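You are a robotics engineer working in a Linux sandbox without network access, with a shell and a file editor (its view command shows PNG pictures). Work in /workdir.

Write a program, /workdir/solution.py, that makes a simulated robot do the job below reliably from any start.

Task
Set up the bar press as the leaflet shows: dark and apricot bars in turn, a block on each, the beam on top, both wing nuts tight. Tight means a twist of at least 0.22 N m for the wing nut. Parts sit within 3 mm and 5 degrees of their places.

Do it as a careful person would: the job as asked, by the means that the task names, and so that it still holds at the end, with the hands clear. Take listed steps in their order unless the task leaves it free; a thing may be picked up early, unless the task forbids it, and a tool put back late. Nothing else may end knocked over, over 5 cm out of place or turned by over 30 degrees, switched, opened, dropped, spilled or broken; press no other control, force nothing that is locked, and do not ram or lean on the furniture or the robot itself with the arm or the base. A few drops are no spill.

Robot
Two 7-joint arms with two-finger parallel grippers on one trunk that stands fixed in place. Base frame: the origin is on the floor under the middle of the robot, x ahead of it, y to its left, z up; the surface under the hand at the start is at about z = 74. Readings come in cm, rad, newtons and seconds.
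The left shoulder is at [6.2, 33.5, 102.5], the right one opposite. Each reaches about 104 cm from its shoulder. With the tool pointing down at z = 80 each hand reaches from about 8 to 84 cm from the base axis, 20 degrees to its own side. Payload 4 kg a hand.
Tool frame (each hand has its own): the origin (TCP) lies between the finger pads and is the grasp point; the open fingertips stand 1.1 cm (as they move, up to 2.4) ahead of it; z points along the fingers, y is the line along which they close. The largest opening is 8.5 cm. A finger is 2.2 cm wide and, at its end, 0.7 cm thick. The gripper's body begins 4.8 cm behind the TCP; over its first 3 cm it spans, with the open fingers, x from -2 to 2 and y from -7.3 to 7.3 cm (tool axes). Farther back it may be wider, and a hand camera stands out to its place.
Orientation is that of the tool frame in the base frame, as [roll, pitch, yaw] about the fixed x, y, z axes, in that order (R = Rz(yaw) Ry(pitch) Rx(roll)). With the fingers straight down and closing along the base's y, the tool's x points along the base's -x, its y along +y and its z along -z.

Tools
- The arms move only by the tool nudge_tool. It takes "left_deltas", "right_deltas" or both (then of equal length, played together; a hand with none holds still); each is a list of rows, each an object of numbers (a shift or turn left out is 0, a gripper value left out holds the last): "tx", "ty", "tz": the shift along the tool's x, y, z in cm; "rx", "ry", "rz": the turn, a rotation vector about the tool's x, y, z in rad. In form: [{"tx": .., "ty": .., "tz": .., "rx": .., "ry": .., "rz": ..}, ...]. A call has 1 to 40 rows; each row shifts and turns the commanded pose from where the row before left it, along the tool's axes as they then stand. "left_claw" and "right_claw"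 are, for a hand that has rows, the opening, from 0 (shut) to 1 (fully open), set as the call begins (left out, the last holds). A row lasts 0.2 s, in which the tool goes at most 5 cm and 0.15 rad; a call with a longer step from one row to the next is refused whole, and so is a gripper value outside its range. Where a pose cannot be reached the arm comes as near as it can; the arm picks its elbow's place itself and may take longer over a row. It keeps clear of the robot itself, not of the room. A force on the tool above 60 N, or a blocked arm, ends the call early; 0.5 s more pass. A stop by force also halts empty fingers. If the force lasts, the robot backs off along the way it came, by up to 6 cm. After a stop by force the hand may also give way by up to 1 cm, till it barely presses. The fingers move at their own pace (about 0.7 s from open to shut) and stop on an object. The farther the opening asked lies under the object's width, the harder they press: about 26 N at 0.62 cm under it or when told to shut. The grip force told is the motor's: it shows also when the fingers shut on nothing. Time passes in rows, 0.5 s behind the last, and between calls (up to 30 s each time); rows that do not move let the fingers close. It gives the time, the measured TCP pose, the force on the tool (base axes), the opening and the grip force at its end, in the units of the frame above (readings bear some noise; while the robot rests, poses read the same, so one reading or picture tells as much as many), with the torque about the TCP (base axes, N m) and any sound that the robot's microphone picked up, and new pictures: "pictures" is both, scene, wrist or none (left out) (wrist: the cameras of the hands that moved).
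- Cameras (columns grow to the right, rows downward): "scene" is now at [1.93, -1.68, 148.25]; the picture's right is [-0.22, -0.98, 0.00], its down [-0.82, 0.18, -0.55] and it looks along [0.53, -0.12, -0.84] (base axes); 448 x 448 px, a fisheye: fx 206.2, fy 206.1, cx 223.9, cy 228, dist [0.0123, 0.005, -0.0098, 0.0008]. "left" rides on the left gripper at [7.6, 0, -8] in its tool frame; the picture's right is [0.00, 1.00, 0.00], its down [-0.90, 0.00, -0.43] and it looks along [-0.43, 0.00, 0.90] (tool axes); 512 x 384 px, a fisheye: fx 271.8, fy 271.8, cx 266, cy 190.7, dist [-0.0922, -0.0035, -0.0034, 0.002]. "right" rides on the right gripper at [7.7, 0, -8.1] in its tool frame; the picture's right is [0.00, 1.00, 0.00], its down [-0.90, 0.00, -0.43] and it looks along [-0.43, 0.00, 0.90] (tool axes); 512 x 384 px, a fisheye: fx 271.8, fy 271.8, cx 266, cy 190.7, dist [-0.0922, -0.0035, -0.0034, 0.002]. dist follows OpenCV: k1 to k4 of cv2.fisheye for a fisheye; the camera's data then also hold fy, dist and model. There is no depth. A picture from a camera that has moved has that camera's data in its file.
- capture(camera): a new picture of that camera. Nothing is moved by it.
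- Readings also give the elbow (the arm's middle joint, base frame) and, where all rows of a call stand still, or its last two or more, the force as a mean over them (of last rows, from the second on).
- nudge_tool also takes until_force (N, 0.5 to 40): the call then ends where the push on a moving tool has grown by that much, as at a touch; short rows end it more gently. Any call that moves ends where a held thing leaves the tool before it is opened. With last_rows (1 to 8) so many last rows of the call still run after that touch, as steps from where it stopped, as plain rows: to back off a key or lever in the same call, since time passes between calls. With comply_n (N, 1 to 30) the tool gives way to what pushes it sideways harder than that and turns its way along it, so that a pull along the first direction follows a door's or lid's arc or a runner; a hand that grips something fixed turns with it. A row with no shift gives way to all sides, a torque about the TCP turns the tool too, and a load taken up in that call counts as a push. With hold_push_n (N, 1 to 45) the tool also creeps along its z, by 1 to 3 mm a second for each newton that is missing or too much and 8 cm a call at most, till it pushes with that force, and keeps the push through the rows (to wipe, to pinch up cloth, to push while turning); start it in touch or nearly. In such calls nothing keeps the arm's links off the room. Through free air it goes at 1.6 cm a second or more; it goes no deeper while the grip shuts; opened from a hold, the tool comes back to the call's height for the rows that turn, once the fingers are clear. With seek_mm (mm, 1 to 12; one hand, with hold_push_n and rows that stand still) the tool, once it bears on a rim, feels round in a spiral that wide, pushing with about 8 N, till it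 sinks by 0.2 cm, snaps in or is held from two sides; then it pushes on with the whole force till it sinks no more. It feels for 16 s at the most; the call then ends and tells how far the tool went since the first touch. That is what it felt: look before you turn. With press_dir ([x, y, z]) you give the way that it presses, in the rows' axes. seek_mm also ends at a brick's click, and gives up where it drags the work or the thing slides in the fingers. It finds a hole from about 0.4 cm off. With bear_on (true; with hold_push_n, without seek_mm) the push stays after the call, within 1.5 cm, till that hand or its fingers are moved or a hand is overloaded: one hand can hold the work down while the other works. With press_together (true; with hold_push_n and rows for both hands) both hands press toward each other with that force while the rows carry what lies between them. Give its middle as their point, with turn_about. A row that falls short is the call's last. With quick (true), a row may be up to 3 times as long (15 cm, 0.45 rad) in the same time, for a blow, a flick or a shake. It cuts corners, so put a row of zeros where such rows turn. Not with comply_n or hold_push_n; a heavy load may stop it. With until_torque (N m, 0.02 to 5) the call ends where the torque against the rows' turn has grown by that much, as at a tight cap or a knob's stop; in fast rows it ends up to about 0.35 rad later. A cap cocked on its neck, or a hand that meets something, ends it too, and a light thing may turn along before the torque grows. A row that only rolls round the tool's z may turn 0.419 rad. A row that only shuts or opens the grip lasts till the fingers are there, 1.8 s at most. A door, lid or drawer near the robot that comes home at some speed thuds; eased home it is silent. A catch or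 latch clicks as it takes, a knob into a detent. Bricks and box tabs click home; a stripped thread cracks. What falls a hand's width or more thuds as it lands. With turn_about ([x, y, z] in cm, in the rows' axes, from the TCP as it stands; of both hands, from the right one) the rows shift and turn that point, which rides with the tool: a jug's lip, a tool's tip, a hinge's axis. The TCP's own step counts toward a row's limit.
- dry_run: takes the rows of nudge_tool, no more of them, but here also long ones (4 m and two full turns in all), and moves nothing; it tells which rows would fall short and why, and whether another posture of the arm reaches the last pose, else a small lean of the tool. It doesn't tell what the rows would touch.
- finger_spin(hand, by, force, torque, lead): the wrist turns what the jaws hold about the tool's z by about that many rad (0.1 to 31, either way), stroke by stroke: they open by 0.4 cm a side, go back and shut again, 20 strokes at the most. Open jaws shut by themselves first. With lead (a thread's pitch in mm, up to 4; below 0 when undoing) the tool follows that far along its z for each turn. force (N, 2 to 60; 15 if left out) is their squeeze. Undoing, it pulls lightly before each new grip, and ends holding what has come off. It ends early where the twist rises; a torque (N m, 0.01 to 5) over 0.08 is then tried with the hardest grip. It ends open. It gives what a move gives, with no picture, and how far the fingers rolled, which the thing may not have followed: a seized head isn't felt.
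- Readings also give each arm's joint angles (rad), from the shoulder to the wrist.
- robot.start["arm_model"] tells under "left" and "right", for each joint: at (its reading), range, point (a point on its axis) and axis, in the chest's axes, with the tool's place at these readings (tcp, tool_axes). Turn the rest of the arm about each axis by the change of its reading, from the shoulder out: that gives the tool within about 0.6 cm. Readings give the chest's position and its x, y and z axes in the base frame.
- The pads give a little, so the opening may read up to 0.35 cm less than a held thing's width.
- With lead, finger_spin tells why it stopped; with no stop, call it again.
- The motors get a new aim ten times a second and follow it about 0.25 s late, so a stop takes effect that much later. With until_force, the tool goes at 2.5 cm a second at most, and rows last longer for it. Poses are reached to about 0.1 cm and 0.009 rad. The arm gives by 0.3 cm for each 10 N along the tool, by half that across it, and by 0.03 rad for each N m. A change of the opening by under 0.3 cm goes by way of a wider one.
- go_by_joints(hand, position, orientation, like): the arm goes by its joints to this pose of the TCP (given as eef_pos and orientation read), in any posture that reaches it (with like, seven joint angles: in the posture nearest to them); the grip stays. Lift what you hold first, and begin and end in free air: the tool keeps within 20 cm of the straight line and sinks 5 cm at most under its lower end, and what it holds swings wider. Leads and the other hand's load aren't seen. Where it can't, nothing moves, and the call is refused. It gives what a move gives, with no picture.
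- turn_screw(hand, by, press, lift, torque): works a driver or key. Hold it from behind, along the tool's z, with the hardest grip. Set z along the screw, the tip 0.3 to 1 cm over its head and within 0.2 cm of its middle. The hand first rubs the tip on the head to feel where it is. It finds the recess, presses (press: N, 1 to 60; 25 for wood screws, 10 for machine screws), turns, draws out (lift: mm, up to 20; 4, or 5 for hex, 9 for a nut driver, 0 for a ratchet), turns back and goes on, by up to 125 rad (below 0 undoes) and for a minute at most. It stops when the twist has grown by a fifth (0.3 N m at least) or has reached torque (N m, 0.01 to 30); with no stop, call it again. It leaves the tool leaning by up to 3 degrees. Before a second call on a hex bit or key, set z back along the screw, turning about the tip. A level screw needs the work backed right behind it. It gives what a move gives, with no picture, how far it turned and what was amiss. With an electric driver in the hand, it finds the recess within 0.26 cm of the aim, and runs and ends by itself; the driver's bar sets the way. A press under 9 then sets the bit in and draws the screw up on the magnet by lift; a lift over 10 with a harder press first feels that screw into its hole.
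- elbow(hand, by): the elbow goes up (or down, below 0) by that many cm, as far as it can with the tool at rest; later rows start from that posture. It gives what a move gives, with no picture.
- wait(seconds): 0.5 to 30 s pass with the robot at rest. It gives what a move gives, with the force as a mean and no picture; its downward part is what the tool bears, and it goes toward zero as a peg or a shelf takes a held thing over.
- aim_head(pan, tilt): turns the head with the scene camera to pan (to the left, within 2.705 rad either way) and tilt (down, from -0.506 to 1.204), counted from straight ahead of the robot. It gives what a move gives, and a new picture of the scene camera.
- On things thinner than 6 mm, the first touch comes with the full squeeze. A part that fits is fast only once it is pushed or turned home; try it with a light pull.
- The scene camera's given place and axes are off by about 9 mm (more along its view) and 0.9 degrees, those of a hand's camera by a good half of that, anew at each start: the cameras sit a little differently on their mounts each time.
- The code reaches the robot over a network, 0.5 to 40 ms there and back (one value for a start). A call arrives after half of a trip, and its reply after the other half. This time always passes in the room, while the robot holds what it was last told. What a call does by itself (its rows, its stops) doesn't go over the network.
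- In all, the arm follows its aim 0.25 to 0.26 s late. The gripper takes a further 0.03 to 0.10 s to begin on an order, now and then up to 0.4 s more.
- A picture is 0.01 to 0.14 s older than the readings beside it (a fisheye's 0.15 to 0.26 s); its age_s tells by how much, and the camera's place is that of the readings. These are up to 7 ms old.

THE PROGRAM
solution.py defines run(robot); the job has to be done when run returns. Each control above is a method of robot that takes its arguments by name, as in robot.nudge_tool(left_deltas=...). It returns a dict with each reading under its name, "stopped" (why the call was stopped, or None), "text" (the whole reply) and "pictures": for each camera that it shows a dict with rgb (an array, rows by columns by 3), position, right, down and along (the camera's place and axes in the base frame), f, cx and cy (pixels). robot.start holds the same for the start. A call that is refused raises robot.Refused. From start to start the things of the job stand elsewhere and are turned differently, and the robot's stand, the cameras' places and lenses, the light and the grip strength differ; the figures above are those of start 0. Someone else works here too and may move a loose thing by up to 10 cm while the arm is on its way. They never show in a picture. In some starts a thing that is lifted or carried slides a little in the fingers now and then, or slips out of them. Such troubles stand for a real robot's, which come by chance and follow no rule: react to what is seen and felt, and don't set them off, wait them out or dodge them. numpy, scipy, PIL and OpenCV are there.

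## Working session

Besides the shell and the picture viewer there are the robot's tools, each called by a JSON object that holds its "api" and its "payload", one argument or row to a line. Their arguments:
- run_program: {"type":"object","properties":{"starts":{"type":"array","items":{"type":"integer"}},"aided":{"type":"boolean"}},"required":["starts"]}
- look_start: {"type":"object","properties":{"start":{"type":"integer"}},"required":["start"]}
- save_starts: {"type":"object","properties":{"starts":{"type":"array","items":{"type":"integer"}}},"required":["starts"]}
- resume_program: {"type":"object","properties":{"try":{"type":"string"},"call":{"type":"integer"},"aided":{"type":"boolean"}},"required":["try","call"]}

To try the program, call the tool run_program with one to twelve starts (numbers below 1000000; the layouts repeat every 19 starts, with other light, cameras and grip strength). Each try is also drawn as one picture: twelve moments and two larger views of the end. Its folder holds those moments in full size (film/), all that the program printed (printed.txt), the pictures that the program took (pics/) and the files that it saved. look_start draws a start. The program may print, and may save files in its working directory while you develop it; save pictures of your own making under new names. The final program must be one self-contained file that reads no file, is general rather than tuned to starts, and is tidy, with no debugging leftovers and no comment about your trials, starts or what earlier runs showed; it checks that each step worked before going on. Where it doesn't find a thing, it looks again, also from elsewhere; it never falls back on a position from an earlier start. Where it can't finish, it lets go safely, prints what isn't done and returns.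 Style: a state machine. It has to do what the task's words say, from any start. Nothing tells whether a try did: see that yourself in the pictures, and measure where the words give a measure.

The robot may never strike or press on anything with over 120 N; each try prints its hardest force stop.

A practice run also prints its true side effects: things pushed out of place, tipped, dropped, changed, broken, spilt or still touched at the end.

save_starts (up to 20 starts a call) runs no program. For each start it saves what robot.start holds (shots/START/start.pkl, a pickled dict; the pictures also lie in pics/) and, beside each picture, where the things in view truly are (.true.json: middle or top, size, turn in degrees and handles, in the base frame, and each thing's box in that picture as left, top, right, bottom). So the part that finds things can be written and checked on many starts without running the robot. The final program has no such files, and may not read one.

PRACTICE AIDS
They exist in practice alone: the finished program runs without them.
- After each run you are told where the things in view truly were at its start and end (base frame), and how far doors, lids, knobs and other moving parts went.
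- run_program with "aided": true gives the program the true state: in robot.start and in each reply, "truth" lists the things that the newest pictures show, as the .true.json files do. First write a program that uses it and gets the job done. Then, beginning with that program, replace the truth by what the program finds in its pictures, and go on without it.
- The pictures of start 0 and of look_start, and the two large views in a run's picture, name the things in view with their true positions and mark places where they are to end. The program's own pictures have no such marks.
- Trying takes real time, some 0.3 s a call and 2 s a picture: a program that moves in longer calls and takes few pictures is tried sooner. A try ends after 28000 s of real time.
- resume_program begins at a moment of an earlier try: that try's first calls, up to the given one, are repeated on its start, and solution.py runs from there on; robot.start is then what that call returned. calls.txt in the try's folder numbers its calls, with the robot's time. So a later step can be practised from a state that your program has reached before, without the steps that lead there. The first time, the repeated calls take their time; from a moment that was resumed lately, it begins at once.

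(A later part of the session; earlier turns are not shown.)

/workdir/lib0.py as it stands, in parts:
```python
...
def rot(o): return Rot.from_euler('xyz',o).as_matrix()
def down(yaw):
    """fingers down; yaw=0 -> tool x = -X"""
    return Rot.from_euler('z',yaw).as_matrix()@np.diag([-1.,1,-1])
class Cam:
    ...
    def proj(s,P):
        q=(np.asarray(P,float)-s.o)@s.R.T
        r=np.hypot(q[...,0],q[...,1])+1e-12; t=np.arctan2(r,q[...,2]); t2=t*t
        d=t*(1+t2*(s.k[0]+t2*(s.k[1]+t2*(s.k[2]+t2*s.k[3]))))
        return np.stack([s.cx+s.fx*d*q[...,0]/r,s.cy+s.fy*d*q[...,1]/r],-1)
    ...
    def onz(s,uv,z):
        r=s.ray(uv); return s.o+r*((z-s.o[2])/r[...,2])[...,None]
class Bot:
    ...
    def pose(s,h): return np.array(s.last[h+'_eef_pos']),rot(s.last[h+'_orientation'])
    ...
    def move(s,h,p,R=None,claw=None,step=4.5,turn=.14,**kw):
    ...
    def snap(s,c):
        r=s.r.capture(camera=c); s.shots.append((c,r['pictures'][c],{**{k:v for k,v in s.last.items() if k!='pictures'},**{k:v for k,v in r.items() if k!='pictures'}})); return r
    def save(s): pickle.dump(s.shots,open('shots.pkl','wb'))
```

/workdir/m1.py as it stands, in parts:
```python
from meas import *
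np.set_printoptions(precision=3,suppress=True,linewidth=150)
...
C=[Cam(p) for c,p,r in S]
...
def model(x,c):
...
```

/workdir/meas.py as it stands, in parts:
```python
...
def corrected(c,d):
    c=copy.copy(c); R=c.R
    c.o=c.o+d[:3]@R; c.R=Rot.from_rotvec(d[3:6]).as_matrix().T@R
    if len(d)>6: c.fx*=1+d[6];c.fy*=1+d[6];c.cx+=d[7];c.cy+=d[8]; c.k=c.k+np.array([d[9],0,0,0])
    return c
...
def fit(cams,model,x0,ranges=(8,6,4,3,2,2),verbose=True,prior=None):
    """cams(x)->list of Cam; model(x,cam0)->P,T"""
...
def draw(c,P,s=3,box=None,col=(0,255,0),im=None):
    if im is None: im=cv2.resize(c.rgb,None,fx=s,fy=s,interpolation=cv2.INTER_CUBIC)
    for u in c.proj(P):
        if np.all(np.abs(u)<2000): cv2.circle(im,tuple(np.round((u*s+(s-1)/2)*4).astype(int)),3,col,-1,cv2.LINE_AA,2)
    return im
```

```bash
cd /workdir; cat >> lib0.py <<'E'
class Kin:
    def __init__(s,start,h):
        m=start['arm_model'][h]; C=np.array(start['chest axes']).T; o=np.array(start['chest position'])
        s.at=np.array(m['at']);s.lim=np.array(m['range']);s.pt=np.array(m['point'])@C.T+o
        s.ax=np.array(m['axis'])@C.T; s.ax/=np.linalg.norm(s.ax,axis=1,keepdims=True)
        s.tcp=C@m['tcp']+o; s.R=C@np.array(m['tool_axes']).T
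    def fk(s,q):
        R=np.eye(3);t=np.zeros(3);pts=[];axs=[]
        Ms=Rot.from_rotvec(s.ax*(q-s.at)[:,None]).as_matrix()
        for M,p,a in zip(Ms,s.pt,s.ax):
            pts.append(R@p+t);axs.append(R@a); t=R@(p-M@p)+t;R=R@M
        return R@s.tcp+t,R@s.R,np.array(pts),np.array(axs)
    def ik(s,p,R,j3=0.):
        w=p-31*R[:,2]-s.pt[1]; az=np.arctan2(w[1],w[0])
        q=np.array([-az,.6,j3,1.4,0,1.1,0.])
        if s.ax[0][2]>0: q[0]=az
        q[0]=-az
        free=[0,1,3,4,5,6]
        for it in range(60):
            a,A,pts,axs=s.fk(q); e=np.r_[p-a,30*Rot.from_matrix(R@A.T).as_rotvec()]
            if np.linalg.norm(e)<.01:break
            J=np.r_[np.cross(axs,a-pts).T,30*axs.T][:,free]
            d=np.linalg.solve(J.T@J+np.eye(6)*1.,J.T@e); q[free]+=d/max(1,abs(d).max()/.5)
        q=(q+np.pi)%(2*np.pi)-np.pi
        return q,np.linalg.norm(e)
E
python3 - <<'E'
import sys; sys.path.insert(0,'/workdir')
from lib0 import *
np.set_printoptions(precision=3,suppress=True,linewidth=150)
st=pickle.load(open('/workdir/shots/2/start.pkl','rb'))
S=pickle.load(open('/workdir/runs/005_start2/shots.pkl','rb'))
K={h:Kin(st,h) for h in('left','right')}
for c,p,r in S[::2]:
    a,A,pts,_=K[c].fk(np.array(r[c+'_joint angles'])); print(c,a-r[c+'_eef_pos'],Rot.from_matrix(A@rot(r[c+'_orientation']).T).as_rotvec(),pts[3]-r[c+'_elbow'])
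for h in K:
    print(K[h].fk(np.zeros(7))[2].round(2).tolist(),K[h].fk(np.zeros(7))[3].round(2).tolist(),K[h].fk(np.zeros(7))[:2])
    print(K[h].ik(np.array([55,0,85.]),down(2)))
E
```

```text
left [ 0.008 -0.002 -0.035] [ 0.     0.    -0.001] [-0.067  0.27   0.043]
left [0.054 0.044 0.075] [ 0.002 -0.002 -0.001] [-0.106  0.165 -0.221]
left [-0.02  -0.015 -0.05 ] [ 0.002  0.001 -0.   ] [-0.223  0.119 -0.022]
left [-0.101  0.012 -0.021] [0.    0.002 0.002] [0.1   0.311 0.198]
left [-0.038  0.009  0.013] [-0.     0.002  0.002] [-0.251 -0.127  0.099]
left [-0.047 -0.076 -0.059] [ 0.     0.    -0.002] [-0.077 -0.161 -0.22 ]
left [0.017 0.052 0.019] [ 0.002 -0.     0.   ] [0.051 0.155 0.11 ]
right [-0.051  0.013 -0.061] [-0.001  0.001 -0.001] [0.272 0.221 0.106]
right [ 0.015 -0.021 -0.037] [-0.     0.001 -0.001] [ 0.068  0.028 -0.022]
right [-0.021  0.055  0.033] [ 0.     0.001 -0.001] [-0.012 -0.092 -0.14 ]
right [-0.029 -0.049 -0.052] [-0.001  0.001 -0.001] [ 0.163 -0.142  0.103]
[[5.98, 32.99, 89.65], [5.98, 33.53, 102.49], [5.98, 34.17, 123.52], [5.97, 33.53, 144.56], [5.97, 32.89, 165.41], [5.96, 32.87, 176.0], [5.97, 32.86, 192.75]] [[0.0, 0.0, -1.0], [-0.0, 1.0, 0.0], [-0.0, -0.0, 1.0], [-0.0, 1.0, 0.0], [-0.0, -0.0, 1.0], [-0.0, 1.0, 0.0], [0.0, -0.0, 1.0]] (array([  5.974,  32.854, 206.965]), array([[-1.   ,  0.001,  0.   ],
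       [-0.001, -1.   , -0.   ],
       [ 0.   , -0.   ,  1.   ]]))
(array([ 0.591,  0.839,  0.   ,  1.218, -0.   ,  1.085,  0.552]), np.float64(0.0002021925322463824))
[[6.0, -33.01, 89.65], [6.0, -33.55, 102.49], [6.01, -34.18, 123.53], [6.0, -33.55, 144.57], [6.01, -32.9, 165.42], [6.01, -32.89, 176.01], [6.01, -32.87, 192.75]] [[0.0, 0.0, 1.0], [-0.0, 1.0, 0.0], [-0.0, 0.0, -1.0], [-0.0, 1.0, 0.0], [-0.0, 0.0, -1.0], [-0.0, 1.0, 0.0], [-0.0, 0.0, -1.0]] (array([  6.003, -32.878, 206.957]), array([[-1.,  0.,  0.],
       [-0., -1., -0.],
       [ 0., -0.,  1.]]))
(array([ 0.59 ,  0.838,  0.   ,  1.218,  0.   ,  1.085, -1.732]), np.float64(0.0006212184529992327))
```

```bash
cd /workdir; python3 - <<'E'
s=open('lib0.py').read()
s=s.replace("        if s.ax[0][2]>0: q[0]=az\n        q[0]=-az\n","        if s.ax[0][2]>0: q[0]=az\n")
open('lib0.py','w').write(s)
E
cat > ex3.py <<'E'
def run(robot):
    b=Bot(robot); K={h:Kin(robot.start,h) for h in('left','right')}
    log=open('log.txt','w')
    Ry=lambda a:Rot.from_euler('y',a).as_matrix()
    Rz=lambda a:Rot.from_euler('z',a).as_matrix()
    def go(h,p,R):
        q,e=K[h].ik(np.array(p,float),R); t0=b.last['clock']
        try: b.last=robot.go_by_joints(hand=h,position=list(map(float,p)),orientation=Rot.from_matrix(R).as_euler('xyz').tolist(),like=q.tolist())
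        except robot.Refused as x: print('refused',x,file=log); return False
        a,A=b.pose(h); print(h,q.round(2),round(e,2),b.last[h+'_joint angles'],(a-p).round(2),round(b.last['clock']-t0,1),b.last['stopped'],file=log); return True
    def look(h,t,d,yaw,pitch=0,n=1):
        R=Rz(np.radians(yaw))@Ry(-np.radians(pitch))@down(0)
        a=np.radians(15); al=R@np.array([-np.sin(a),0,np.cos(a)])
        p=np.array(t)-d*al-R@np.array([7.6,0,-8])
        if not go(h,p,R): return
        if n>1:
            b.snap(h); b.last=robot.wait(seconds=.5); print(b.last[h+'_eef_pos'],file=log); b.snap(h)
        b.last=robot.wait(seconds=1); print(b.last[h+'_eef_pos'],file=log); b.snap(h)
    T=(46.8,6,77.6)
    go('right',[40,-35,108],down(np.pi))
    for h in ('left','right'):
        az=-33 if h=='left' else 43
        for k,(yaw,pitch,d) in enumerate([(60,0,26),(90,-15,24),(135,10,26),(180,-15,24),(225,15,26),(270,0,24),(300,25,27)]):
            look(h,T,d,az+yaw,pitch,3 if k in(1,4) else 1)
        go(h,[40,45 if h=='left' else -35,108],down(np.pi))
    b.save()
E
cat lib0.py ex3.py > solution.py
```

```text
(no output)
```

{"api": "run_program", "payload": {
  "starts": [16]
}}

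```text
start 16: the program ran to its end; ended at 101 s after 57 calls; force stops 0; side effects: none; picture: runs/006_start16/film.png
truly, at the start (base frame, cm): press base middle [46.8, 6.0, 80.7], turned -90.0 degrees; side wall middle [51.4, 31.0, 78.1], turned -90.0 degrees; side wall middle [56.2, 31.0, 78.1], turned -90.0 degrees; cross plate middle [31.0, 28.5, 77.6], turned -90.0 degrees; cross plate middle [34.4, 28.5, 77.6], turned -90.0 degrees; cross plate middle [37.8, 28.5, 77.6], turned -90.0 degrees; cross plate middle [41.2, 28.5, 77.6], turned -90.0 degrees; cross plate middle [44.6, 28.5, 77.6], turned -90.0 degrees; dark bar middle [59.9, 12.2, 76.4], turned 131.0 degrees; press block middle [40.8, -12.5, 77.2], turned -90.0 degrees; apricot bar middle [58.3, 2.3, 76.4], turned 177.0 degrees; press block middle [40.8, -18.5, 77.2], turned -90.0 degrees; dark bar middle [64.3, -24.3, 75.0], turned 33.0 degrees; press block middle [40.8, -24.5, 77.2], turned -90.0 degrees; apricot bar middle [34.0, -39.7, 75.0], turned 85.0 degrees; press block middle [26.5, -13.3, 77.2], turned -15.0 degrees
truly, at the end (base frame, cm): press base middle [46.8, 6.0, 80.7], turned -90.0 degrees; side wall middle [51.4, 31.0, 78.1], turned -90.0 degrees; side wall middle [56.2, 31.0, 78.1], turned -90.0 degrees; cross plate middle [31.0, 28.5, 77.6], turned -90.0 degrees; cross plate middle [34.4, 28.5, 77.6], turned -90.0 degrees; cross plate middle [37.8, 28.5, 77.6], turned -90.0 degrees; cross plate middle [41.2, 28.5, 77.6], turned -90.0 degrees; cross plate middle [44.6, 28.5, 77.6], turned -90.0 degrees; dark bar middle [59.9, 12.2, 76.4], turned 131.0 degrees; press block middle [40.8, -12.5, 77.2], turned -90.0 degrees; apricot bar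 middle [58.3, 2.3, 76.4], turned 177.0 degrees; press block middle [40.8, -18.5, 77.2], turned -90.0 degrees; dark bar middle [64.3, -24.3, 75.0], turned 33.0 degrees; press block middle [40.8, -24.5, 77.2], turned -90.0 degrees; apricot bar middle [34.0, -39.7, 75.0], turned 85.0 degrees; press block middle [26.5, -13.3, 77.2], turned -15.0 degrees
```

```bash
cd /workdir; head -24 runs/006_start16/log.txt | cut -c1-170; cat > m3.py <<'E'
exec(open('m1.py').read().split("x0=[")[0].replace('005_start2','006_start16'))
from PIL import Image
for h,idx,rest in (('left',[0,3,4,5,8,9,10],[1,2,6,7]),('right',[11,14,15,16,19,20,21],[12,13,17,18])):
    x0=[46.8,6,77.7,-np.pi/2,12.8,6.6,8.86,3.95,5.09]+[0]*6
    x,_=fit(lambda x:[corrected(C[i],x[9:]) for i in idx],model,x0,(14,12,10,8,6,4,3,2,2),prior=np.array([1,1,1,1,.02,.02,.02,.02,.02,1,1,1,1,1,1]))
    x1,_=fit(lambda x:[corrected(C[i],x[9:]) for i in idx],model,x,(2,2,1.5));print(x1)
    x2,_=fit(lambda x:[corrected(C[i],x[9:]) for i in idx],model,list(x1)+[0]*4,(2,2,1.5));print(x2)
    pickle.dump((x1,x2),open('v/cal_%s.pkl'%h,'wb'))
    for i in idx+rest:
        def mod(y,c):
            P,T=model([0,0,0,0,*x1[4:9]],c); R=Rot.from_euler('z',y[3]).as_matrix()
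            return P@R.T+y[:3],T@R.T
        y,_=fit(lambda y:[corrected(C[i],x1[9:])],mod,x1[:4],(3,2,1.5),verbose=False)
        print(i,y-x1[:4],C[i].o)
E
python3 m3.py
```

```text
right [-0.06  0.07  0.    1.67 -0.    1.39  0.06] 0.0 [-0.037, 0.075, 0.03, 1.67, -0.002, 1.398, 0.065] [ 0.   -0.04  0.01] 7.6 None
left [0.57 0.52 0.   1.49 0.   1.13 2.1 ] 0.0 [0.525, 0.522, -0.066, 1.487, 0.035, 1.134, 2.07] [-0.02 -0.01  0.02] 14.2 None
[47.56, 6.39, 94.72]
left [ 0.32  0.59  0.    1.51 -0.28  1.13  1.96] 0.0 [0.304, 0.588, -0.017, 1.506, -0.272, 1.127, 1.953] [ 0.01  0.06 -0.01] 1.6 None
[49.66, 10.46, 91.92]
[49.66, 10.45, 91.91]
left [0.68 0.64 0.   1.29 0.11 1.35 0.65] 0.0 [0.681, 0.635, 0.005, 1.299, 0.108, 1.34, 0.658] [ 0.01 -0.03  0.04] 4.5 None
[47.25, 3.91, 94.64]
left [ 0.58  0.29  0.    2.01  0.    0.58 -0.01] 0.0 [0.585, 0.295, 0.0, 2.002, 0.005, 0.585, -0.016] [-0.01 -0.03  0.01] 3.0 None
[42.37, 8.82, 91.9]
left [ 0.44  0.72  0.    1.17 -0.16  1.46 -0.61] 0.0 [0.45, 0.723, 0.023, 1.166, -0.169, 1.468, -0.604] [ 0.01  0.02 -0.03] 3.3 None
[50.3, 6.77, 94.35]
[50.29, 6.77, 94.34]
left [ 0.61  0.53  0.    1.54  0.    1.07 -1.61] 0.0 [0.623, 0.532, 0.017, 1.536, -0.007, 1.077, -1.599] [-0.04  0.01  0.02] 3.5 None
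[46.01, 4.85, 92.79]
left [ 0.16  0.42  0.    1.79 -0.54  0.96 -1.36] 0.0 [0.164, 0.419, 0.005, 1.785, -0.538, 0.962, -1.356] [ 0.02  0.03 -0.01] 2.2 None
[47.19, 13.09, 94.21]
left [-0.34  0.12  0.    1.62  0.    1.4   0.34] 0.0 [-0.321, 0.122, 0.023, 1.618, -0.002, 1.407, 0.342] [-0.04 -0.03  0.03] 5.6 None
right [ 0.77  0.69  0.    1.18 -0.    1.27 -2.12] 0.0 [0.785, 0.695, 0.019, 1.173, -0.01, 1.278, -2.115] [-0.02  0.03 -0.06] 6.9 None
[46.59, 6.86, 94.67]
right [ 0.99  0.75  0.    1.18  0.27  1.28 -1.9 ] 0.0 [0.995, 0.756, 0.009, 1.182, 0.258, 1.279, -1.892] [-0.01 -0.03 -0.03] 1.6 None
[43.2, 9.82, 91.89]
[43.2, 9.82, 91.89]
right [ 0.67  0.83  0.    0.93 -0.11  1.52 -0.69] 0.0 [0.668, 0.829, -0.016, 0.929, -0.101, 1.517, -0.707] [ 0.02 -0.02 -0.03] 4.1 None
n 1620 med 0.159
n 1603 med 0.161
[46.732  5.953 77.736 -1.579 12.753  6.589  8.834  3.92   5.044  0.675 -0.402  0.066  0.005 -0.005  0.017]
n 1601 med 0.141
[46.733  5.952 77.748 -1.578 12.804  6.599  8.853  3.922  5.049  0.656 -0.465  0.128  0.006 -0.     0.016 -0.003  1.031 -0.976 -0.009]
0 [ 0.01   0.017 -0.016  0.001] [ 40.7    2.85 102.87]
3 [-0.005 -0.008 -0.01  -0.   ] [ 46.71   5.95 101.75]
4 [ 0.006 -0.003 -0.011 -0.001] [ 49.    -4.89 101.34]
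5 [-0.    -0.009  0.007  0.001] [ 46.83   5.87 101.74]
8 [0.015 0.005 0.032 0.   ] [ 59.62   8.63 100.24]
9 [-0.003 -0.025  0.003  0.   ] [ 50.17  11.22 100.95]
10 [-0.001  0.001 -0.02  -0.   ] [47.76 23.44 98.35]
1 [ 0.145 -0.117  0.053  0.   ] [ 46.75   5.98 101.76]
2 [-0.007  0.001 -0.005  0.   ] [ 46.71   5.96 101.76]
6 [-0.003  0.016  0.024 -0.001] [ 59.64   8.64 100.23]
7 [ 0.017 -0.002  0.039  0.   ] [ 59.62   8.63 100.25]
n 1630 med 0.145
n 1613 med 0.144
[46.708  5.97  77.735 -1.576 12.84   6.63   8.895  3.939  5.078  0.015  0.324 -0.276  0.008  0.    -0.003]
n 1613 med 0.14
[46.707  5.971 77.746 -1.574 12.898  6.653  8.925  3.95   5.093  0.008  0.294 -0.267  0.011  0.004 -0.004 -0.003  0.854 -1.115 -0.005]
11 [ 0.004  0.001  0.001 -0.   ] [ 48.25  -0.63 102.85]
14 [-0.002 -0.004 -0.014 -0.   ] [ 46.79   5.91 101.73]
15 [ 0.008 -0.009  0.027  0.001] [ 57.86   5.53 101.31]
16 [0.001 0.003 0.003 0.   ] [ 46.79   6.04 101.75]
19 [-0.001  0.008 -0.002  0.   ] [ 47.28  19.08 100.23]
20 [0.002 0.008 0.001 0.   ] [ 42.44  10.54 100.94]
21 [ 0.017 -0.012 -0.026 -0.001] [30.   11.1  98.35]
12 [-0.016 -0.045  0.028  0.002] [ 46.78   5.93 101.73]
13 [-0.002  0.003 -0.    -0.   ] [ 46.79   5.91 101.74]
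17 [ 0.031  0.011  0.028 -0.001] [ 47.27  19.09 100.21]
18 [-0.     0.007  0.007 -0.   ] [ 47.28  19.08 100.25]
```

```bash
cd /workdir; ls -l --time-style=full-iso ex3.py runs/006_start16/log.txt runs/006_start16/film.png | cut -c30-
cat > ex4.py <<'E'
def run(robot):
    b=Bot(robot); K={h:Kin(robot.start,h) for h in('left','right')}
    log=open('log.txt','w')
    Ry=lambda a:Rot.from_euler('y',a).as_matrix()
    Rz=lambda a:Rot.from_euler('z',a).as_matrix()
    def go(h,p,R):
        q,e=K[h].ik(np.array(p,float),R); t0=b.last['clock']
        try: b.last=robot.go_by_joints(hand=h,position=list(map(float,p)),orientation=Rot.from_matrix(R).as_euler('xyz').tolist(),like=q.tolist())
        except robot.Refused as x: print('refused',x,file=log); return False
        a,A=b.pose(h); print(h,q.round(2),round(e,2),b.last[h+'_joint angles'],(a-p).round(2),round(b.last['clock']-t0,1),b.last['stopped'],file=log); return True
    def look(h,t,d,yaw,pitch=0,hop=True):
        R=Rz(np.radians(yaw))@Ry(-np.radians(pitch))@down(0)
        a=np.radians(15); al=R@np.array([-np.sin(a),0,np.cos(a)])
        p=np.array(t)-d*al-R@np.array([7.6,0,-8])
        if not go(h,[p[0],p[1],max(p[2],97)],R): return
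        if p[2]<97: b.move(h,p,R)
        b.last=robot.wait(seconds=.7); b.snap(h)
        if p[2]<97: b.move(h,[p[0],p[1],97],R)
    go('right',[40,-40,106],down(np.pi))
    for x,y in [(36,36),(64,36),(64,10),(36,10)]: look('left',(x,y,75.4),36,180,-15)
    for a in [((51.4,31,80),14,180,-15),((56.2,31,80),14,180,-15),((51.4,31,78),17,90,0),((54,31,78),17,270,10),((37.8,28.5,79),14,180,-15),((37.8,28.5,78),16,90,10),((37.8,28.5,78),16,270,10),
              ((46.8,16.8,83),17,180,35),((46.8,16.8,83),17,270,35),((46.8,16.8,83),17,90,0),((46.8,-4.8,83),17,180,35),((46.8,-4.8,83),17,90,35),((46.8,-4.8,83),17,200,-15)]:
        look('left',*a)
    go('left',[40,45,106],down(np.pi))
    for x,y in [(36,-42),(64,-42),(64,-16),(36,-16)]: look('right',(x,y,75.4),36,180,-15)
    for a in [((40.8,-18.5,77),16,180,-15),((40.8,-18.5,77),16,180,25),((40.8,-24.5,77),16,90,25),((34,-39.7,75),16,180,15),((34,-39.7,75),16,270,15),((33,4,77),22,180,-15),((33,4,77),22,180,25),((33,4,77),22,270,20)]:
        look('right',*a)
    b.save()
E
sed -i "s/q,Q=s.pose(h); print(h,'move'.*/q,Q=s.pose(h)/" lib0.py
cat lib0.py ex4.py > solution.py
```

```text
517 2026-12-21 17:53:37.105897535 +0000 ex3.py
601 1970-01-01 00:00:00.000000000 +0000 runs/006_start16/film.png
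602 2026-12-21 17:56:31.645903550 +0000 runs/006_start16/log.txt
```

{"api": "run_program", "payload": {
  "starts": [16]
}}

```text
start 16: the program ran to its end; ended at 208 s after 123 calls; force stops 0; side effects: none; picture: runs/007_start16/film.png
truly, at the start (base frame, cm): press base middle [46.8, 6.0, 80.7], turned -90.0 degrees; side wall middle [51.4, 31.0, 78.1], turned -90.0 degrees; side wall middle [56.2, 31.0, 78.1], turned -90.0 degrees; cross plate middle [31.0, 28.5, 77.6], turned -90.0 degrees; cross plate middle [34.4, 28.5, 77.6], turned -90.0 degrees; cross plate middle [37.8, 28.5, 77.6], turned -90.0 degrees; cross plate middle [41.2, 28.5, 77.6], turned -90.0 degrees; cross plate middle [44.6, 28.5, 77.6], turned -90.0 degrees; dark bar middle [59.9, 12.2, 76.4], turned 131.0 degrees; press block middle [40.8, -12.5, 77.2], turned -90.0 degrees; apricot bar middle [58.3, 2.3, 76.4], turned 177.0 degrees; press block middle [40.8, -18.5, 77.2], turned -90.0 degrees; dark bar middle [64.3, -24.3, 75.0], turned 33.0 degrees; press block middle [40.8, -24.5, 77.2], turned -90.0 degrees; apricot bar middle [34.0, -39.7, 75.0], turned 85.0 degrees; press block middle [26.5, -13.3, 77.2], turned -15.0 degrees
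truly, at the end (base frame, cm): press base middle [46.8, 6.0, 80.7], turned -90.0 degrees; side wall middle [51.4, 31.0, 78.1], turned -90.0 degrees; side wall middle [56.2, 31.0, 78.1], turned -90.0 degrees; cross plate middle [31.0, 28.5, 77.6], turned -90.0 degrees; cross plate middle [34.4, 28.5, 77.6], turned -90.0 degrees; cross plate middle [37.8, 28.5, 77.6], turned -90.0 degrees; cross plate middle [41.2, 28.5, 77.6], turned -90.0 degrees; cross plate middle [44.6, 28.5, 77.6], turned -90.0 degrees; dark bar middle [59.9, 12.2, 76.4], turned 131.0 degrees; press block middle [40.8, -12.5, 77.2], turned -90.0 degrees; apricot bar middle [58.3, 2.3, 76.4], turned 177.0 degrees; press block middle [40.8, -18.5, 77.2], turned -90.0 degrees; dark bar middle [64.3, -24.3, 75.0], turned 33.0 degrees; press block middle [40.8, -24.5, 77.2], turned -90.0 degrees; apricot bar middle [34.0, -39.7, 75.0], turned 85.0 degrees; press block middle [26.5, -13.3, 77.2], turned -15.0 degrees
```

```bash
cd /workdir; grep -c . runs/007_start16/log.txt; grep refused runs/007_start16/log.txt; cat > m4.py <<'E'
from meas import *
from PIL import Image
np.set_printoptions(precision=3,suppress=True,linewidth=150)
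S=pickle.load(open('runs/007_start16/shots.pkl','rb'))
cal={h:pickle.load(open('v/cal_%s.pkl'%h,'rb'))[0][9:] for h in('left','right')}
C=[corrected(Cam(p),cal[c]) for c,p,r in S]
def rect(c,z,x0,x1,y0,y1,s):
    X,Y=np.meshgrid(np.arange(x1,x0,-1/s),np.arange(y1,y0,-1/s),indexing='ij')
    uv=c.proj(np.stack([X,Y,X*0+z],-1)).astype(np.float32)
    return cv2.remap(c.rgb,uv[...,0],uv[...,1],cv2.INTER_CUBIC)
E
python3 - <<'E'
exec(open('/workdir/m4.py').read().replace("'runs","'/workdir/runs").replace("'v/","'/workdir/v/").replace("from meas","import sys;sys.path.insert(0,'/workdir')\nfrom meas"))
print(len(C))
idx=[1,2,19,18,0,3,20,17]
Image.fromarray(np.vstack([np.hstack([C[i].rgb[::-1,::-1] for i in r]) for r in(idx[:4],idx[4:])])).save('/workdir/v/a.png')
E
```

```text
31
refused it found no way there; nothing moved
refused it found no way there; nothing moved
27
```

View /workdir/v/a.png

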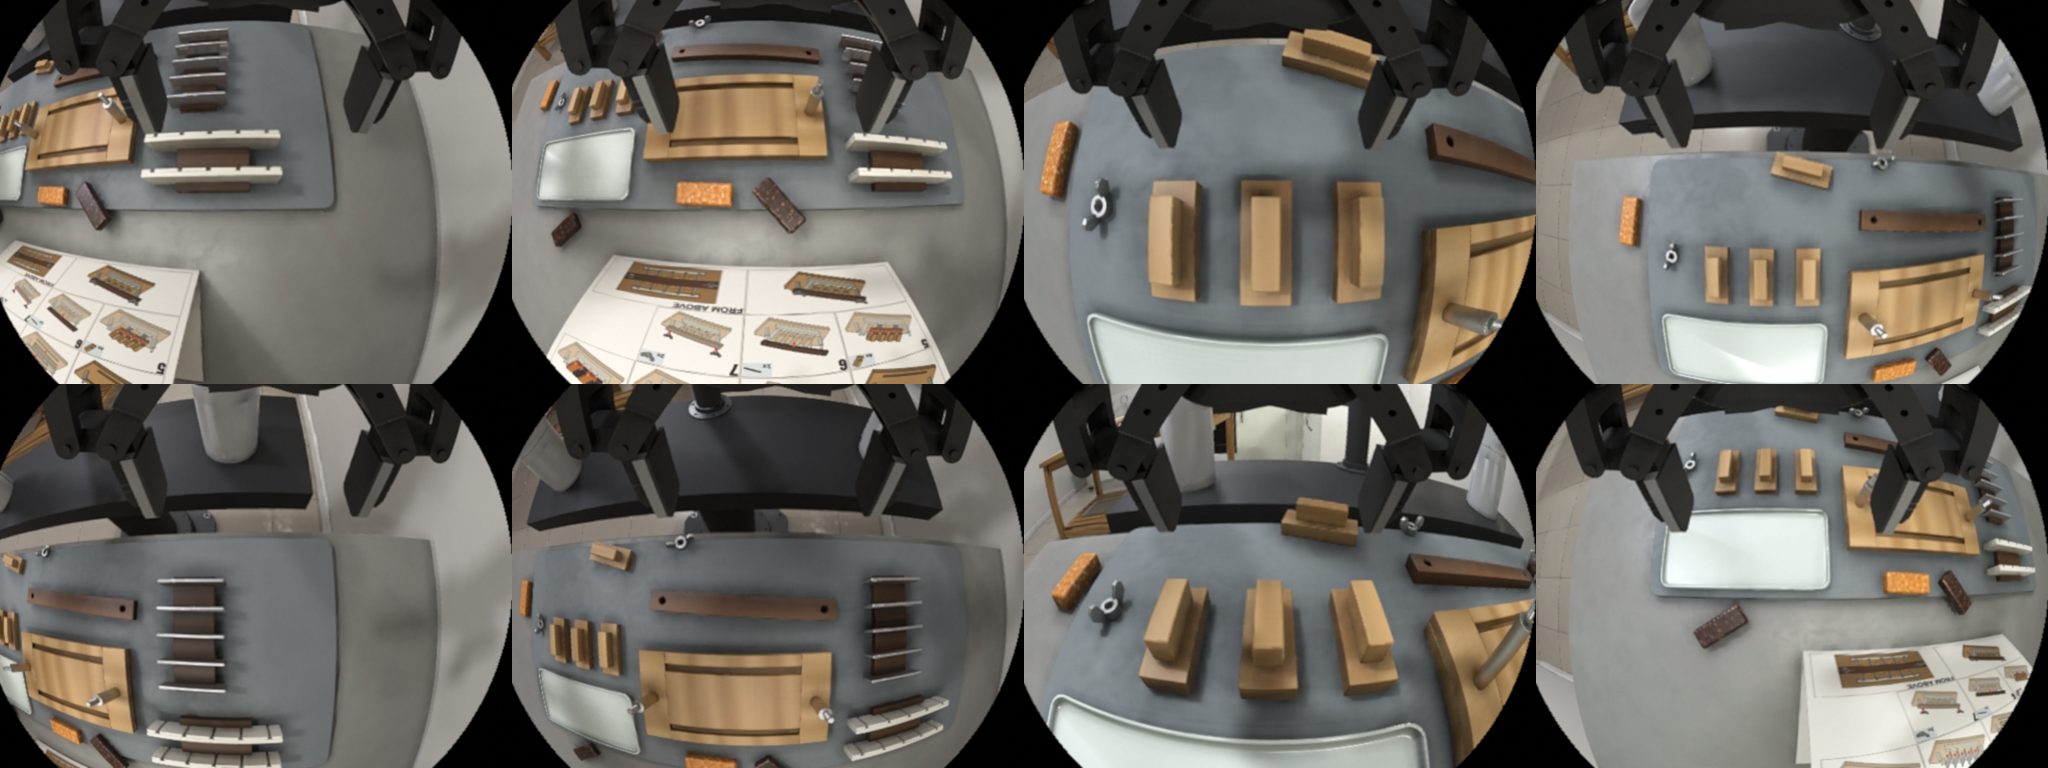

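```bash
cd /workdir; cat > m5.py <<'E'
exec(open('m4.py').read())
for i,c in enumerate(C): print(i,c.o.round(1),c.R[2].round(2),end=' | ')
print()
def place(E,x,y,z,yaw):
    P=np.concatenate([e[0] for e in E]);T=np.concatenate([e[1] for e in E]);R=Rot.from_euler('z',yaw).as_matrix()
    return P@R.T+[x,y,z],T@R.T
def circ(x,y,z,r,a0=0,a1=2*np.pi,n=24):
    a=np.linspace(a0,a1,n,endpoint=False);return np.stack([x+r*np.cos(a),y+r*np.sin(a),z+0*a],1),np.stack([-np.sin(a),np.cos(a),0*a],1)
def rectE(L,W,z,n=16,m=6): return [seg((-L,s*W,z),(L,s*W,z),n) for s in(-1,1)]+[seg((s*L,-W,z),(s*L,W,z),m,.2) for s in(-1,1)]
def crop(c,P,t,h=70,w=110,s=3):
    im=draw(c,P,s);u=(c.proj(np.array(t,float))*s).astype(int);im=cv2.copyMakeBorder(im,600,600,600,600,0)
    return im[u[1]+600-h*s:u[1]+600+h*s,u[0]+600-w*s:u[0]+600+w*s]
out=[]
# wall
def wall(x,c):
    p,w,d,t,L=x[4:9];E=[seg((-L,t,0),(L,t,0),40)]
    for k in range(-2,3):
        E+=[seg((k*p+s*w,-t,0),(k*p+s*w,-t+d,0),3,.3) for s in(-1,1)]+[seg((k*p-w,-t+d,0),(k*p+w,-t+d,0),3,.3)]
        if k<2:E+=[seg((k*p+w,-t,0),(k*p+p-w,-t,0),8,.1)]
    E+=[seg((s*L,-t,0),(s*L,t,0),5,.2) for s in(-1,1)]
    return place(E,*x[:4])
x,_=fit(lambda x:[C[i] for i in(4,5,6)],wall,[51.35,31,80.3,-np.pi/2,3.75,.2,.4,.5,8.8],(5,4,3,2,2),prior=np.array([1,1,.02,1,1,1,1,1,1]));print('wall',x)
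out+=[crop(C[4],wall(x,0)[0],(51.4,33.5,80))]
def plate(x,c): return place(rectE(x[4],x[5],0,20,3),*x[:4])
x,_=fit(lambda x:[C[i] for i in(8,9,10)],plate,[37.75,28.5,79.4,-np.pi/2,4.35,.15],(3,3,2,2),prior=np.array([1,1,.02,1,1,1]));print('plate',x)
out+=[crop(C[8],plate(x,0)[0],x[:3])]
def block(x,c): return place(rectE(x[4],x[5],x[6])+rectE(x[7],x[8],0),*x[:4])
x,_=fit(lambda x:[C[i] for i in(19,20,21)],lambda x,c:place(rectE(x[7],x[8],0),*x[:4]),[40.75,-18.5,79,0,3.9,1.55,-2.2,2.4,.8],(6,4,3,2,2),prior=np.ones(9));print('block',x)
x,_=fit(lambda x:[C[i] for i in(19,20)],block,x,(5,4,3,2,2),prior=np.array([.02]*4+[1]*3+[.02]*2));print('block',x)
out+=[crop(C[20],block(x,0)[0],(40.8,-18.5,77.5))]
def beam(x,c): return place(rectE(x[4],x[5],0,30)+[circ(s*x[6],0,0,x[7],n=12) for s in(-1,1)],*x[:4])
a=C[3].onz(np.array([511-(663-512),383-(601-384)]),76.9);b=C[3].onz(np.array([511-(825-512),383-(608-384)]),76.9);print(a,b)
x,_=fit(lambda x:[C[i] for i in(3,24,25,26)],beam,[*(a+b)/2,np.pi/2,12.6,1.4,11,.5],(6,4,3,2,2),prior=np.ones(8));print('beam',x)
out+=[crop(C[25],beam(x,0)[0],b)]
def post(x,c):
    az=np.arctan2(c.o[1]-x[1],c.o[0]-x[0]);E=[circ(x[0],x[1],x[2],x[3],az-2,az+2),circ(x[0],x[1],x[4],x[5])]
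    for s in(-1,1):
        u=np.array([-np.sin(az),np.cos(az),0])*s;o=np.array([x[0],x[1],0])
        E+=[seg(o+u*x[3]+[0,0,78.5],o+u*x[3]+[0,0,82.5],10),seg(o+u*x[5]+[0,0,84.3],o+u*x[5]+[0,0,85.6],6)]
    return place(E,0,0,0,0)
for y,idx in((16.9,(11,12,13)),(-4.9,(14,15))):
    x,_=fit(lambda x:[C[i] for i in idx],post,[46.75,y,83.3,.8,85.9,.4],(8,6,4,3,2,2),prior=np.ones(6));print('post',x)
    out+=[crop(C[idx[0]],post(x,C[idx[0]])[0],(46.8,y,84))]
Image.fromarray(np.vstack([np.hstack(out[:3]),np.hstack(out[3:6])])).save('v/a.png')
E
python3 m5.py
```

```text
0 [ 36.4  35.3 111.4] [-0.18  0.   -0.98] | 1 [ 64.4  35.3 111.4] [-0.18  0.   -0.98] | 2 [ 64.4   9.3 111.4] [-0.18  0.   -0.98] | 3 [ 36.4   9.2 111.4] [-0.18  0.   -0.98] | 4 [51.8 30.2 94.2] [-0.18  0.01 -0.98] | 5 [56.7 30.4 94.1] [-0.18  0.01 -0.98] | 6 [50.6 26.3 94.1] [ 0.    0.43 -0.9 ] | 7 [54.6 38.5 93.1] [-0.01 -0.58 -0.81] | 8 [38.2 27.8 97.2] [-0.18  0.01 -0.98] | 9 [37.1 21.3 92.2] [ 0.    0.58 -0.82] | 10 [38.5 35.5 92.4] [-0.01 -0.58 -0.82] | 11 [60.2 16.2 93.6] [-0.87  0.   -0.5 ] | 12 [47.3 30.  93.6] [-0.01 -0.87 -0.5 ] | 13 [46.1 11.8 99.4] [ 0.    0.43 -0.9 ] | 14 [ 47.5  -5.3 100.1] [-0.17 -0.06 -0.98] | 15 [ 35.8 -42.  111.9] [-0.18 -0.   -0.98] | 16 [ 63.7 -42.  111.9] [-0.18 -0.   -0.98] | 17 [ 63.7 -16.1 111.9] [-0.18  0.   -0.98] | 18 [ 35.7 -16.1 111.8] [-0.17  0.   -0.98] | 19 [ 40.4 -18.4  93.3] [-0.17  0.   -0.98] | 20 [ 51.  -18.5  90. ] [-0.77 -0.   -0.64] | 21 [ 40.9 -34.9  89.7] [ 0.    0.77 -0.64] | 22 [ 41.8 -39.5  89.4] [-0.64  0.   -0.77] | 23 [ 34.  -31.7  89.4] [-0.   -0.64 -0.77] | 24 [32.6  4.1 99.6] [-0.18  0.   -0.98] | 25 [47.1  4.2 94.4] [-0.77  0.   -0.64] | 26 [33.  16.7 95.6] [-0.   -0.71 -0.71] | 
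n 226 med 0.202
wall [51.311 30.911 80.078 -1.58   3.581  0.202  0.423  0.52   8.885]
n 144 med 0.267
plate [37.742 28.469 79.276 -1.577  4.28   0.169]
n 123 med 0.215
block [ 40.679 -18.536  78.948   0.009   3.9     1.55   -2.2     2.556   0.756]
n 181 med 0.209
block [ 40.678 -18.541  78.942   0.      3.926   1.572  -2.072   2.555   0.756]
[33.262 -3.308 76.9  ] [34.414 18.19  76.9  ]
n 122 med 0.311
beam [33.819  7.271 76.92   1.591 12.677  1.346 10.989  0.472]
n 229 med 0.343
post [46.765 16.718 83.403  0.782 85.942  0.315]
n 130 med 0.266
post [46.88  -4.889 84.25   0.768 87.984  0.285]
```

View /workdir/v/a.png

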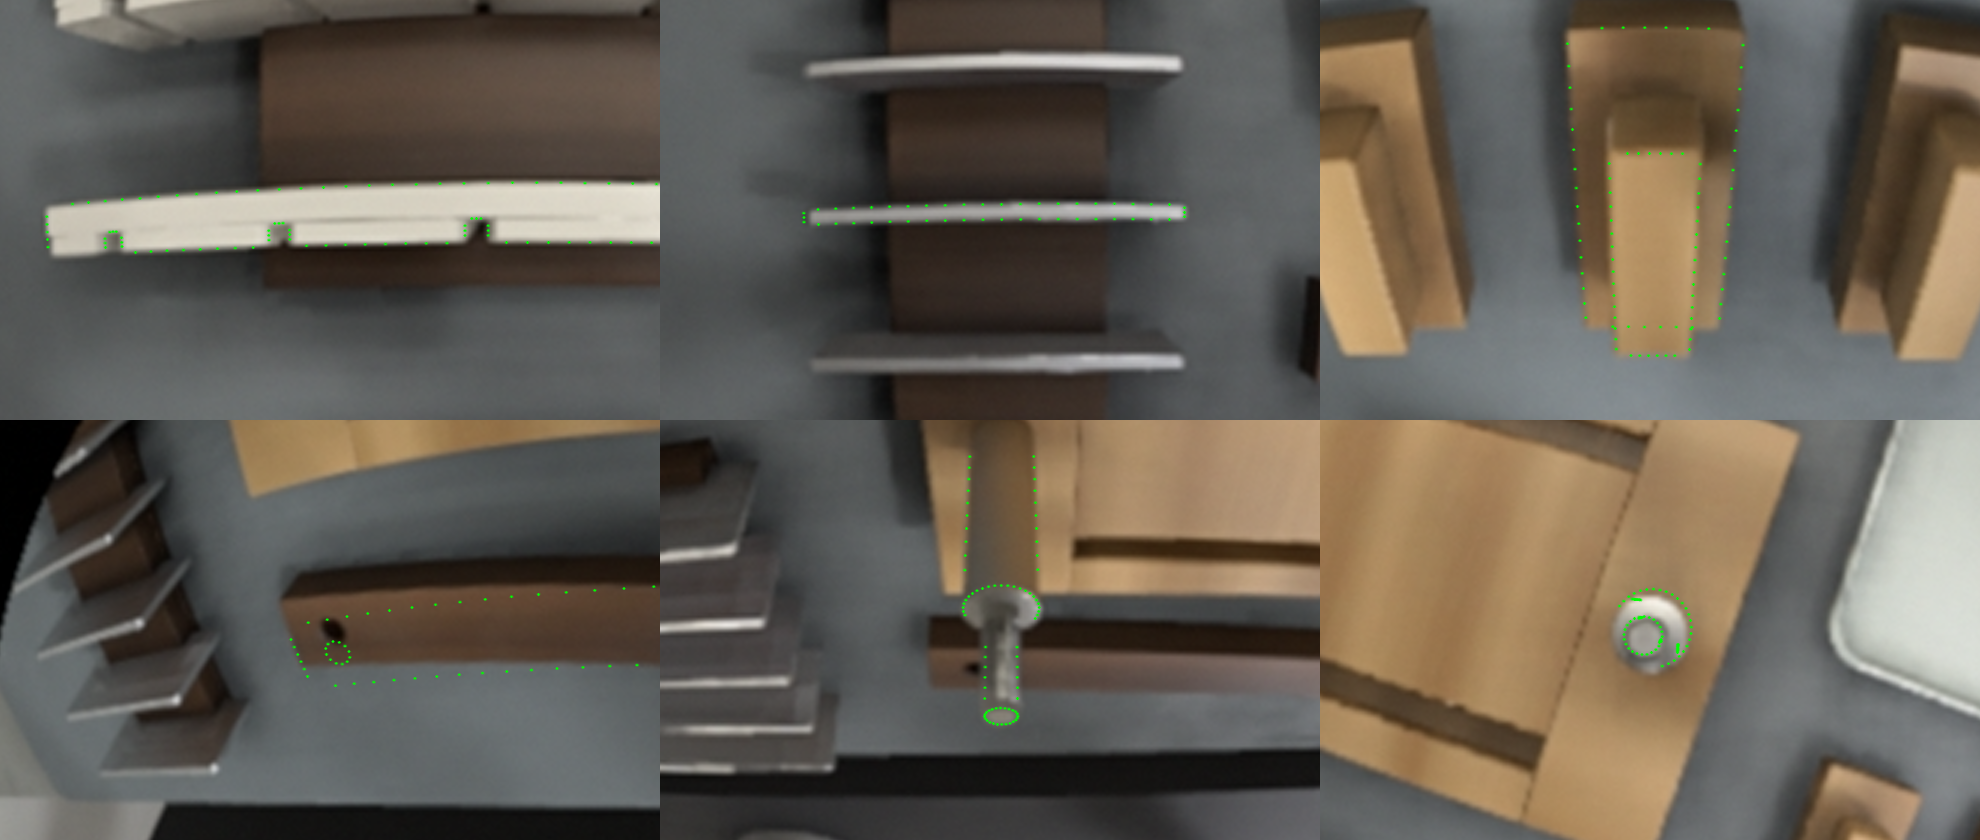

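```bash
cd /workdir; cat > m6.py <<'E'
exec(open('m1.py').read().split("x0=[")[0].replace('005_start2','006_start16'))
import meas
S2=pickle.load(open('runs/007_start16/shots.pkl','rb'))
C+=[Cam(p) for c,p,r in S2]; S+=S2
m0=meas.measure
for gam in (1,2.2):
  meas.measure=lambda c,P,T,r: m0(c,P,T,r,(255*(c.rgb.astype(np.float32)/255)**gam))
  for h,idx in (('left',[0,3,4,5,8,9,10]+[22+i for i in(0,2,3,6,11,12,13,14)]),('right',[11,14,15,16,19,20,21]+[22+i for i in(17,18,19,24,25,26)])):
    x=pickle.load(open('v/cal_%s.pkl'%h,'rb'))[0]
    x1,_=fit(lambda x:[corrected(C[i],x[9:]) for i in idx],model,x,(3,2,2,1.5));print(gam,h,x1,round(x1[3]+np.pi/2,4))
    x2,_=fit(lambda x:[corrected(C[i],x[9:]) for i in idx],model,list(x1)+[0]*4,(2,2,1.5));print(gam,h,x2,round(x2[3]+np.pi/2,4))
    pickle.dump((x1,x2),open('v/cal2_%s_%s.pkl'%(h,gam),'wb'))
    if gam==1: continue
    for i in idx:
        def mod(y,c):
            P,T=model([0,0,0,0,*x2[4:9]],c); R=Rot.from_euler('z',y[3]).as_matrix()
            return P@R.T+y[:3],T@R.T
        y,_=fit(lambda y:[corrected(C[i],x2[9:])],mod,x2[:4],(3,2,1.5),verbose=False)
        print(i,y-x2[:4],C[i].o.round())
E
python3 m6.py
```

```text
n 2997 med 0.159
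1 left [46.731  5.95  77.734 -1.571 12.787  6.609  8.856  3.935  5.053  0.623 -0.444 -0.013  0.004 -0.002  0.009] 0.0001
n 2999 med 0.153
1 left [46.732  5.952 77.742 -1.571 12.79   6.609  8.858  3.936  5.053  0.612 -0.429 -0.017  0.001  0.002  0.01  -0.     0.983  0.776  0.001] -0.0002
n 2469 med 0.173
1 right [46.71   5.965 77.734 -1.571 12.794  6.605  8.86   3.935  5.051  0.012  0.271 -0.184  0.007  0.001 -0.007] -0.0002
n 2467 med 0.169
1 right [46.709  5.97  77.742 -1.57  12.79   6.605  8.86   3.938  5.053 -0.004  0.283 -0.166  0.002  0.005 -0.008 -0.001  0.655  1.469  0.001] 0.0009
n 2994 med 0.141
2.2 left [46.731  5.947 77.736 -1.571 12.756  6.581  8.889  3.902  5.088  0.624 -0.461 -0.002  0.003 -0.002  0.009] 0.0001
n 2995 med 0.135
2.2 left [46.733  5.949 77.749 -1.571 12.757  6.58   8.89   3.902  5.088  0.614 -0.456  0.028  0.001  0.002  0.01  -0.002  0.967  0.536  0.001] -0.0001
0 [ 0.009  0.021 -0.013  0.   ] [ 41.   3. 103.]
3 [-0.007 -0.004 -0.01  -0.   ] [ 47.   6. 102.]
4 [ 0.006  0.    -0.002 -0.   ] [ 49.  -5. 101.]
5 [ 0.003 -0.013  0.01   0.   ] [ 47.   6. 102.]
8 [0.023 0.011 0.032 0.   ] [ 60.   9. 100.]
9 [-0.002 -0.02   0.005 -0.   ] [ 50.  11. 101.]
10 [-0.     0.011 -0.017 -0.001] [48. 23. 98.]
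22 [-0.001  0.023  0.004  0.001] [ 36.  36. 112.]
24 [0. 0. 0. 0.] [ 64.  10. 112.]
25 [ 0.008 -0.02  -0.019  0.001] [ 36.  10. 112.]
28 [0. 0. 0. 0.] [51. 27. 94.]
33 [ 0.011 -0.003  0.02   0.002] [60. 17. 94.]
34 [-0.005 -0.023 -0.016 -0.   ] [47. 30. 94.]
35 [-0.003  0.003 -0.023 -0.001] [ 47.  12. 100.]
36 [-0.005  0.002  0.003 -0.   ] [ 47.  -5. 100.]
n 2470 med 0.155
2.2 right [46.708  5.958 77.743 -1.571 12.763  6.575  8.895  3.903  5.084  0.011  0.256 -0.182  0.006  0.001 -0.007] -0.0005
n 2469 med 0.14
2.2 right [46.706  5.965 77.754 -1.57  12.76   6.576  8.894  3.904  5.085 -0.019  0.271 -0.168  0.003  0.006 -0.008 -0.001  0.79   1.083 -0.   ] 0.0006
11 [ 0.005  0.008  0.009 -0.   ] [ 48.  -1. 103.]
14 [-0.002 -0.002 -0.019 -0.001] [ 47.   6. 102.]
15 [ 0.008  0.     0.028 -0.   ] [ 58.   6. 101.]
16 [-0.     0.001 -0.002 -0.   ] [ 47.   6. 102.]
19 [-0.002  0.011  0.014 -0.   ] [ 47.  19. 100.]
20 [ 0.007  0.002 -0.     0.   ] [ 42.  11. 101.]
21 [ 0.005 -0.022 -0.03  -0.   ] [30. 11. 98.]
39 [-0.105  0.405 -0.389 -0.001] [ 64. -16. 112.]
40 [-0.012  0.004  0.007 -0.   ] [ 36. -16. 112.]
41 [ 0.    -0.019  0.016  0.001] [ 41. -18.  93.]
46 [ 0.017 -0.006 -0.012  0.001] [33.  4. 99.]
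47 [-0.01   0.026  0.012  0.001] [47.  4. 94.]
48 [ 0.01  -0.007 -0.001  0.   ] [33. 17. 95.]
```

```bash
cd /workdir; sed -i "s#v/cal_%s.pkl#v/cal2_%s_1.pkl#" m4.py; python3 - <<'E'
s=open('m5.py').read()
s=s.replace("for i,c in enumerate(C): print(i,c.o.round(1),c.R[2].round(2),end=' | ')\n","")
s=s.replace("x,_=fit(lambda x:[C[i] for i in(3,24,25,26)],beam,[*(a+b)/2,np.pi/2,12.6,1.4,11,.5],(6,4,3,2,2),prior=np.ones(8));print('beam',x)",
"""for z in (76.6,77,77.4):
    a=C[3].onz(np.array([511-(663-512),383-(601-384)]),z);b=C[3].onz(np.array([511-(825-512),383-(608-384)]),z);print(a,b)
    x,_=fit(lambda x:[C[i] for i in(3,24,25,26)],beam,[*(a+b)/2,np.arctan2(*(b-a)[1::-1]),12.6,1.3,10.8,.45],(8,6,4,3,2,2),prior=np.ones(8));print('beam',x)""")
s=s.replace("((16.9,(11,12,13)),(-4.9,(14,15)))","((16.75,(11,12,13)),)")
s=s.replace("Image.fromarray(np.vstack","""def ends(x,c): return place([seg((-3.8,s*1.55,x[0]),(3.8,s*1.55,x[0]),20) for s in (-1,)],40.7,-24.53,0,0)
x,_=fit(lambda x:[C[21]],ends,[75.4],(4,3,2));print('block foot',x)
x,_=fit(lambda x:[C[21]],ends,[76.9],(4,3,2));print('block plate top',x)
out+=[crop(C[20],np.zeros((1,3)),(37.5,-32.5,76),35,55,6)]
Image.fromarray(np.vstack""")
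open('m5.py','w').write(s)
E
python3 m5.py
```

```text
n 225 med 0.169
wall [51.332 30.932 79.992 -1.572  3.619  0.206  0.428  0.525  8.982]
n 144 med 0.221
plate [37.748 28.482 79.264 -1.569  4.298  0.168]
n 123 med 0.202
block [ 40.711 -18.535  78.899   0.012   3.9     1.55   -2.2     2.582   0.753]
n 181 med 0.202
block [ 40.691 -18.539  78.896   0.004   3.903   1.562  -2.03    2.554   0.754]
[33.348 -3.385 76.9  ] [34.336 18.172 76.9  ]
[33.321 -3.495 76.6  ] [34.317 18.249 76.6  ]
n 327 med 0.245
beam [33.821  7.247 76.958  1.512 12.604  1.365 10.772  0.458]
[33.357 -3.349 77.   ] [34.342 18.146 77.   ]
n 327 med 0.24
beam [33.822  7.246 76.958  1.513 12.604  1.364 10.773  0.458]
[33.393 -3.202 77.4  ] [34.367 18.043 77.4  ]
n 327 med 0.243
beam [33.822  7.246 76.958  1.513 12.604  1.364 10.772  0.458]
n 228 med 0.221
post [46.747 16.741 83.383  0.788 85.931  0.284]
n 20 med 0.096
block foot [75.453]
n 20 med 0.136
block plate top [76.905]
```

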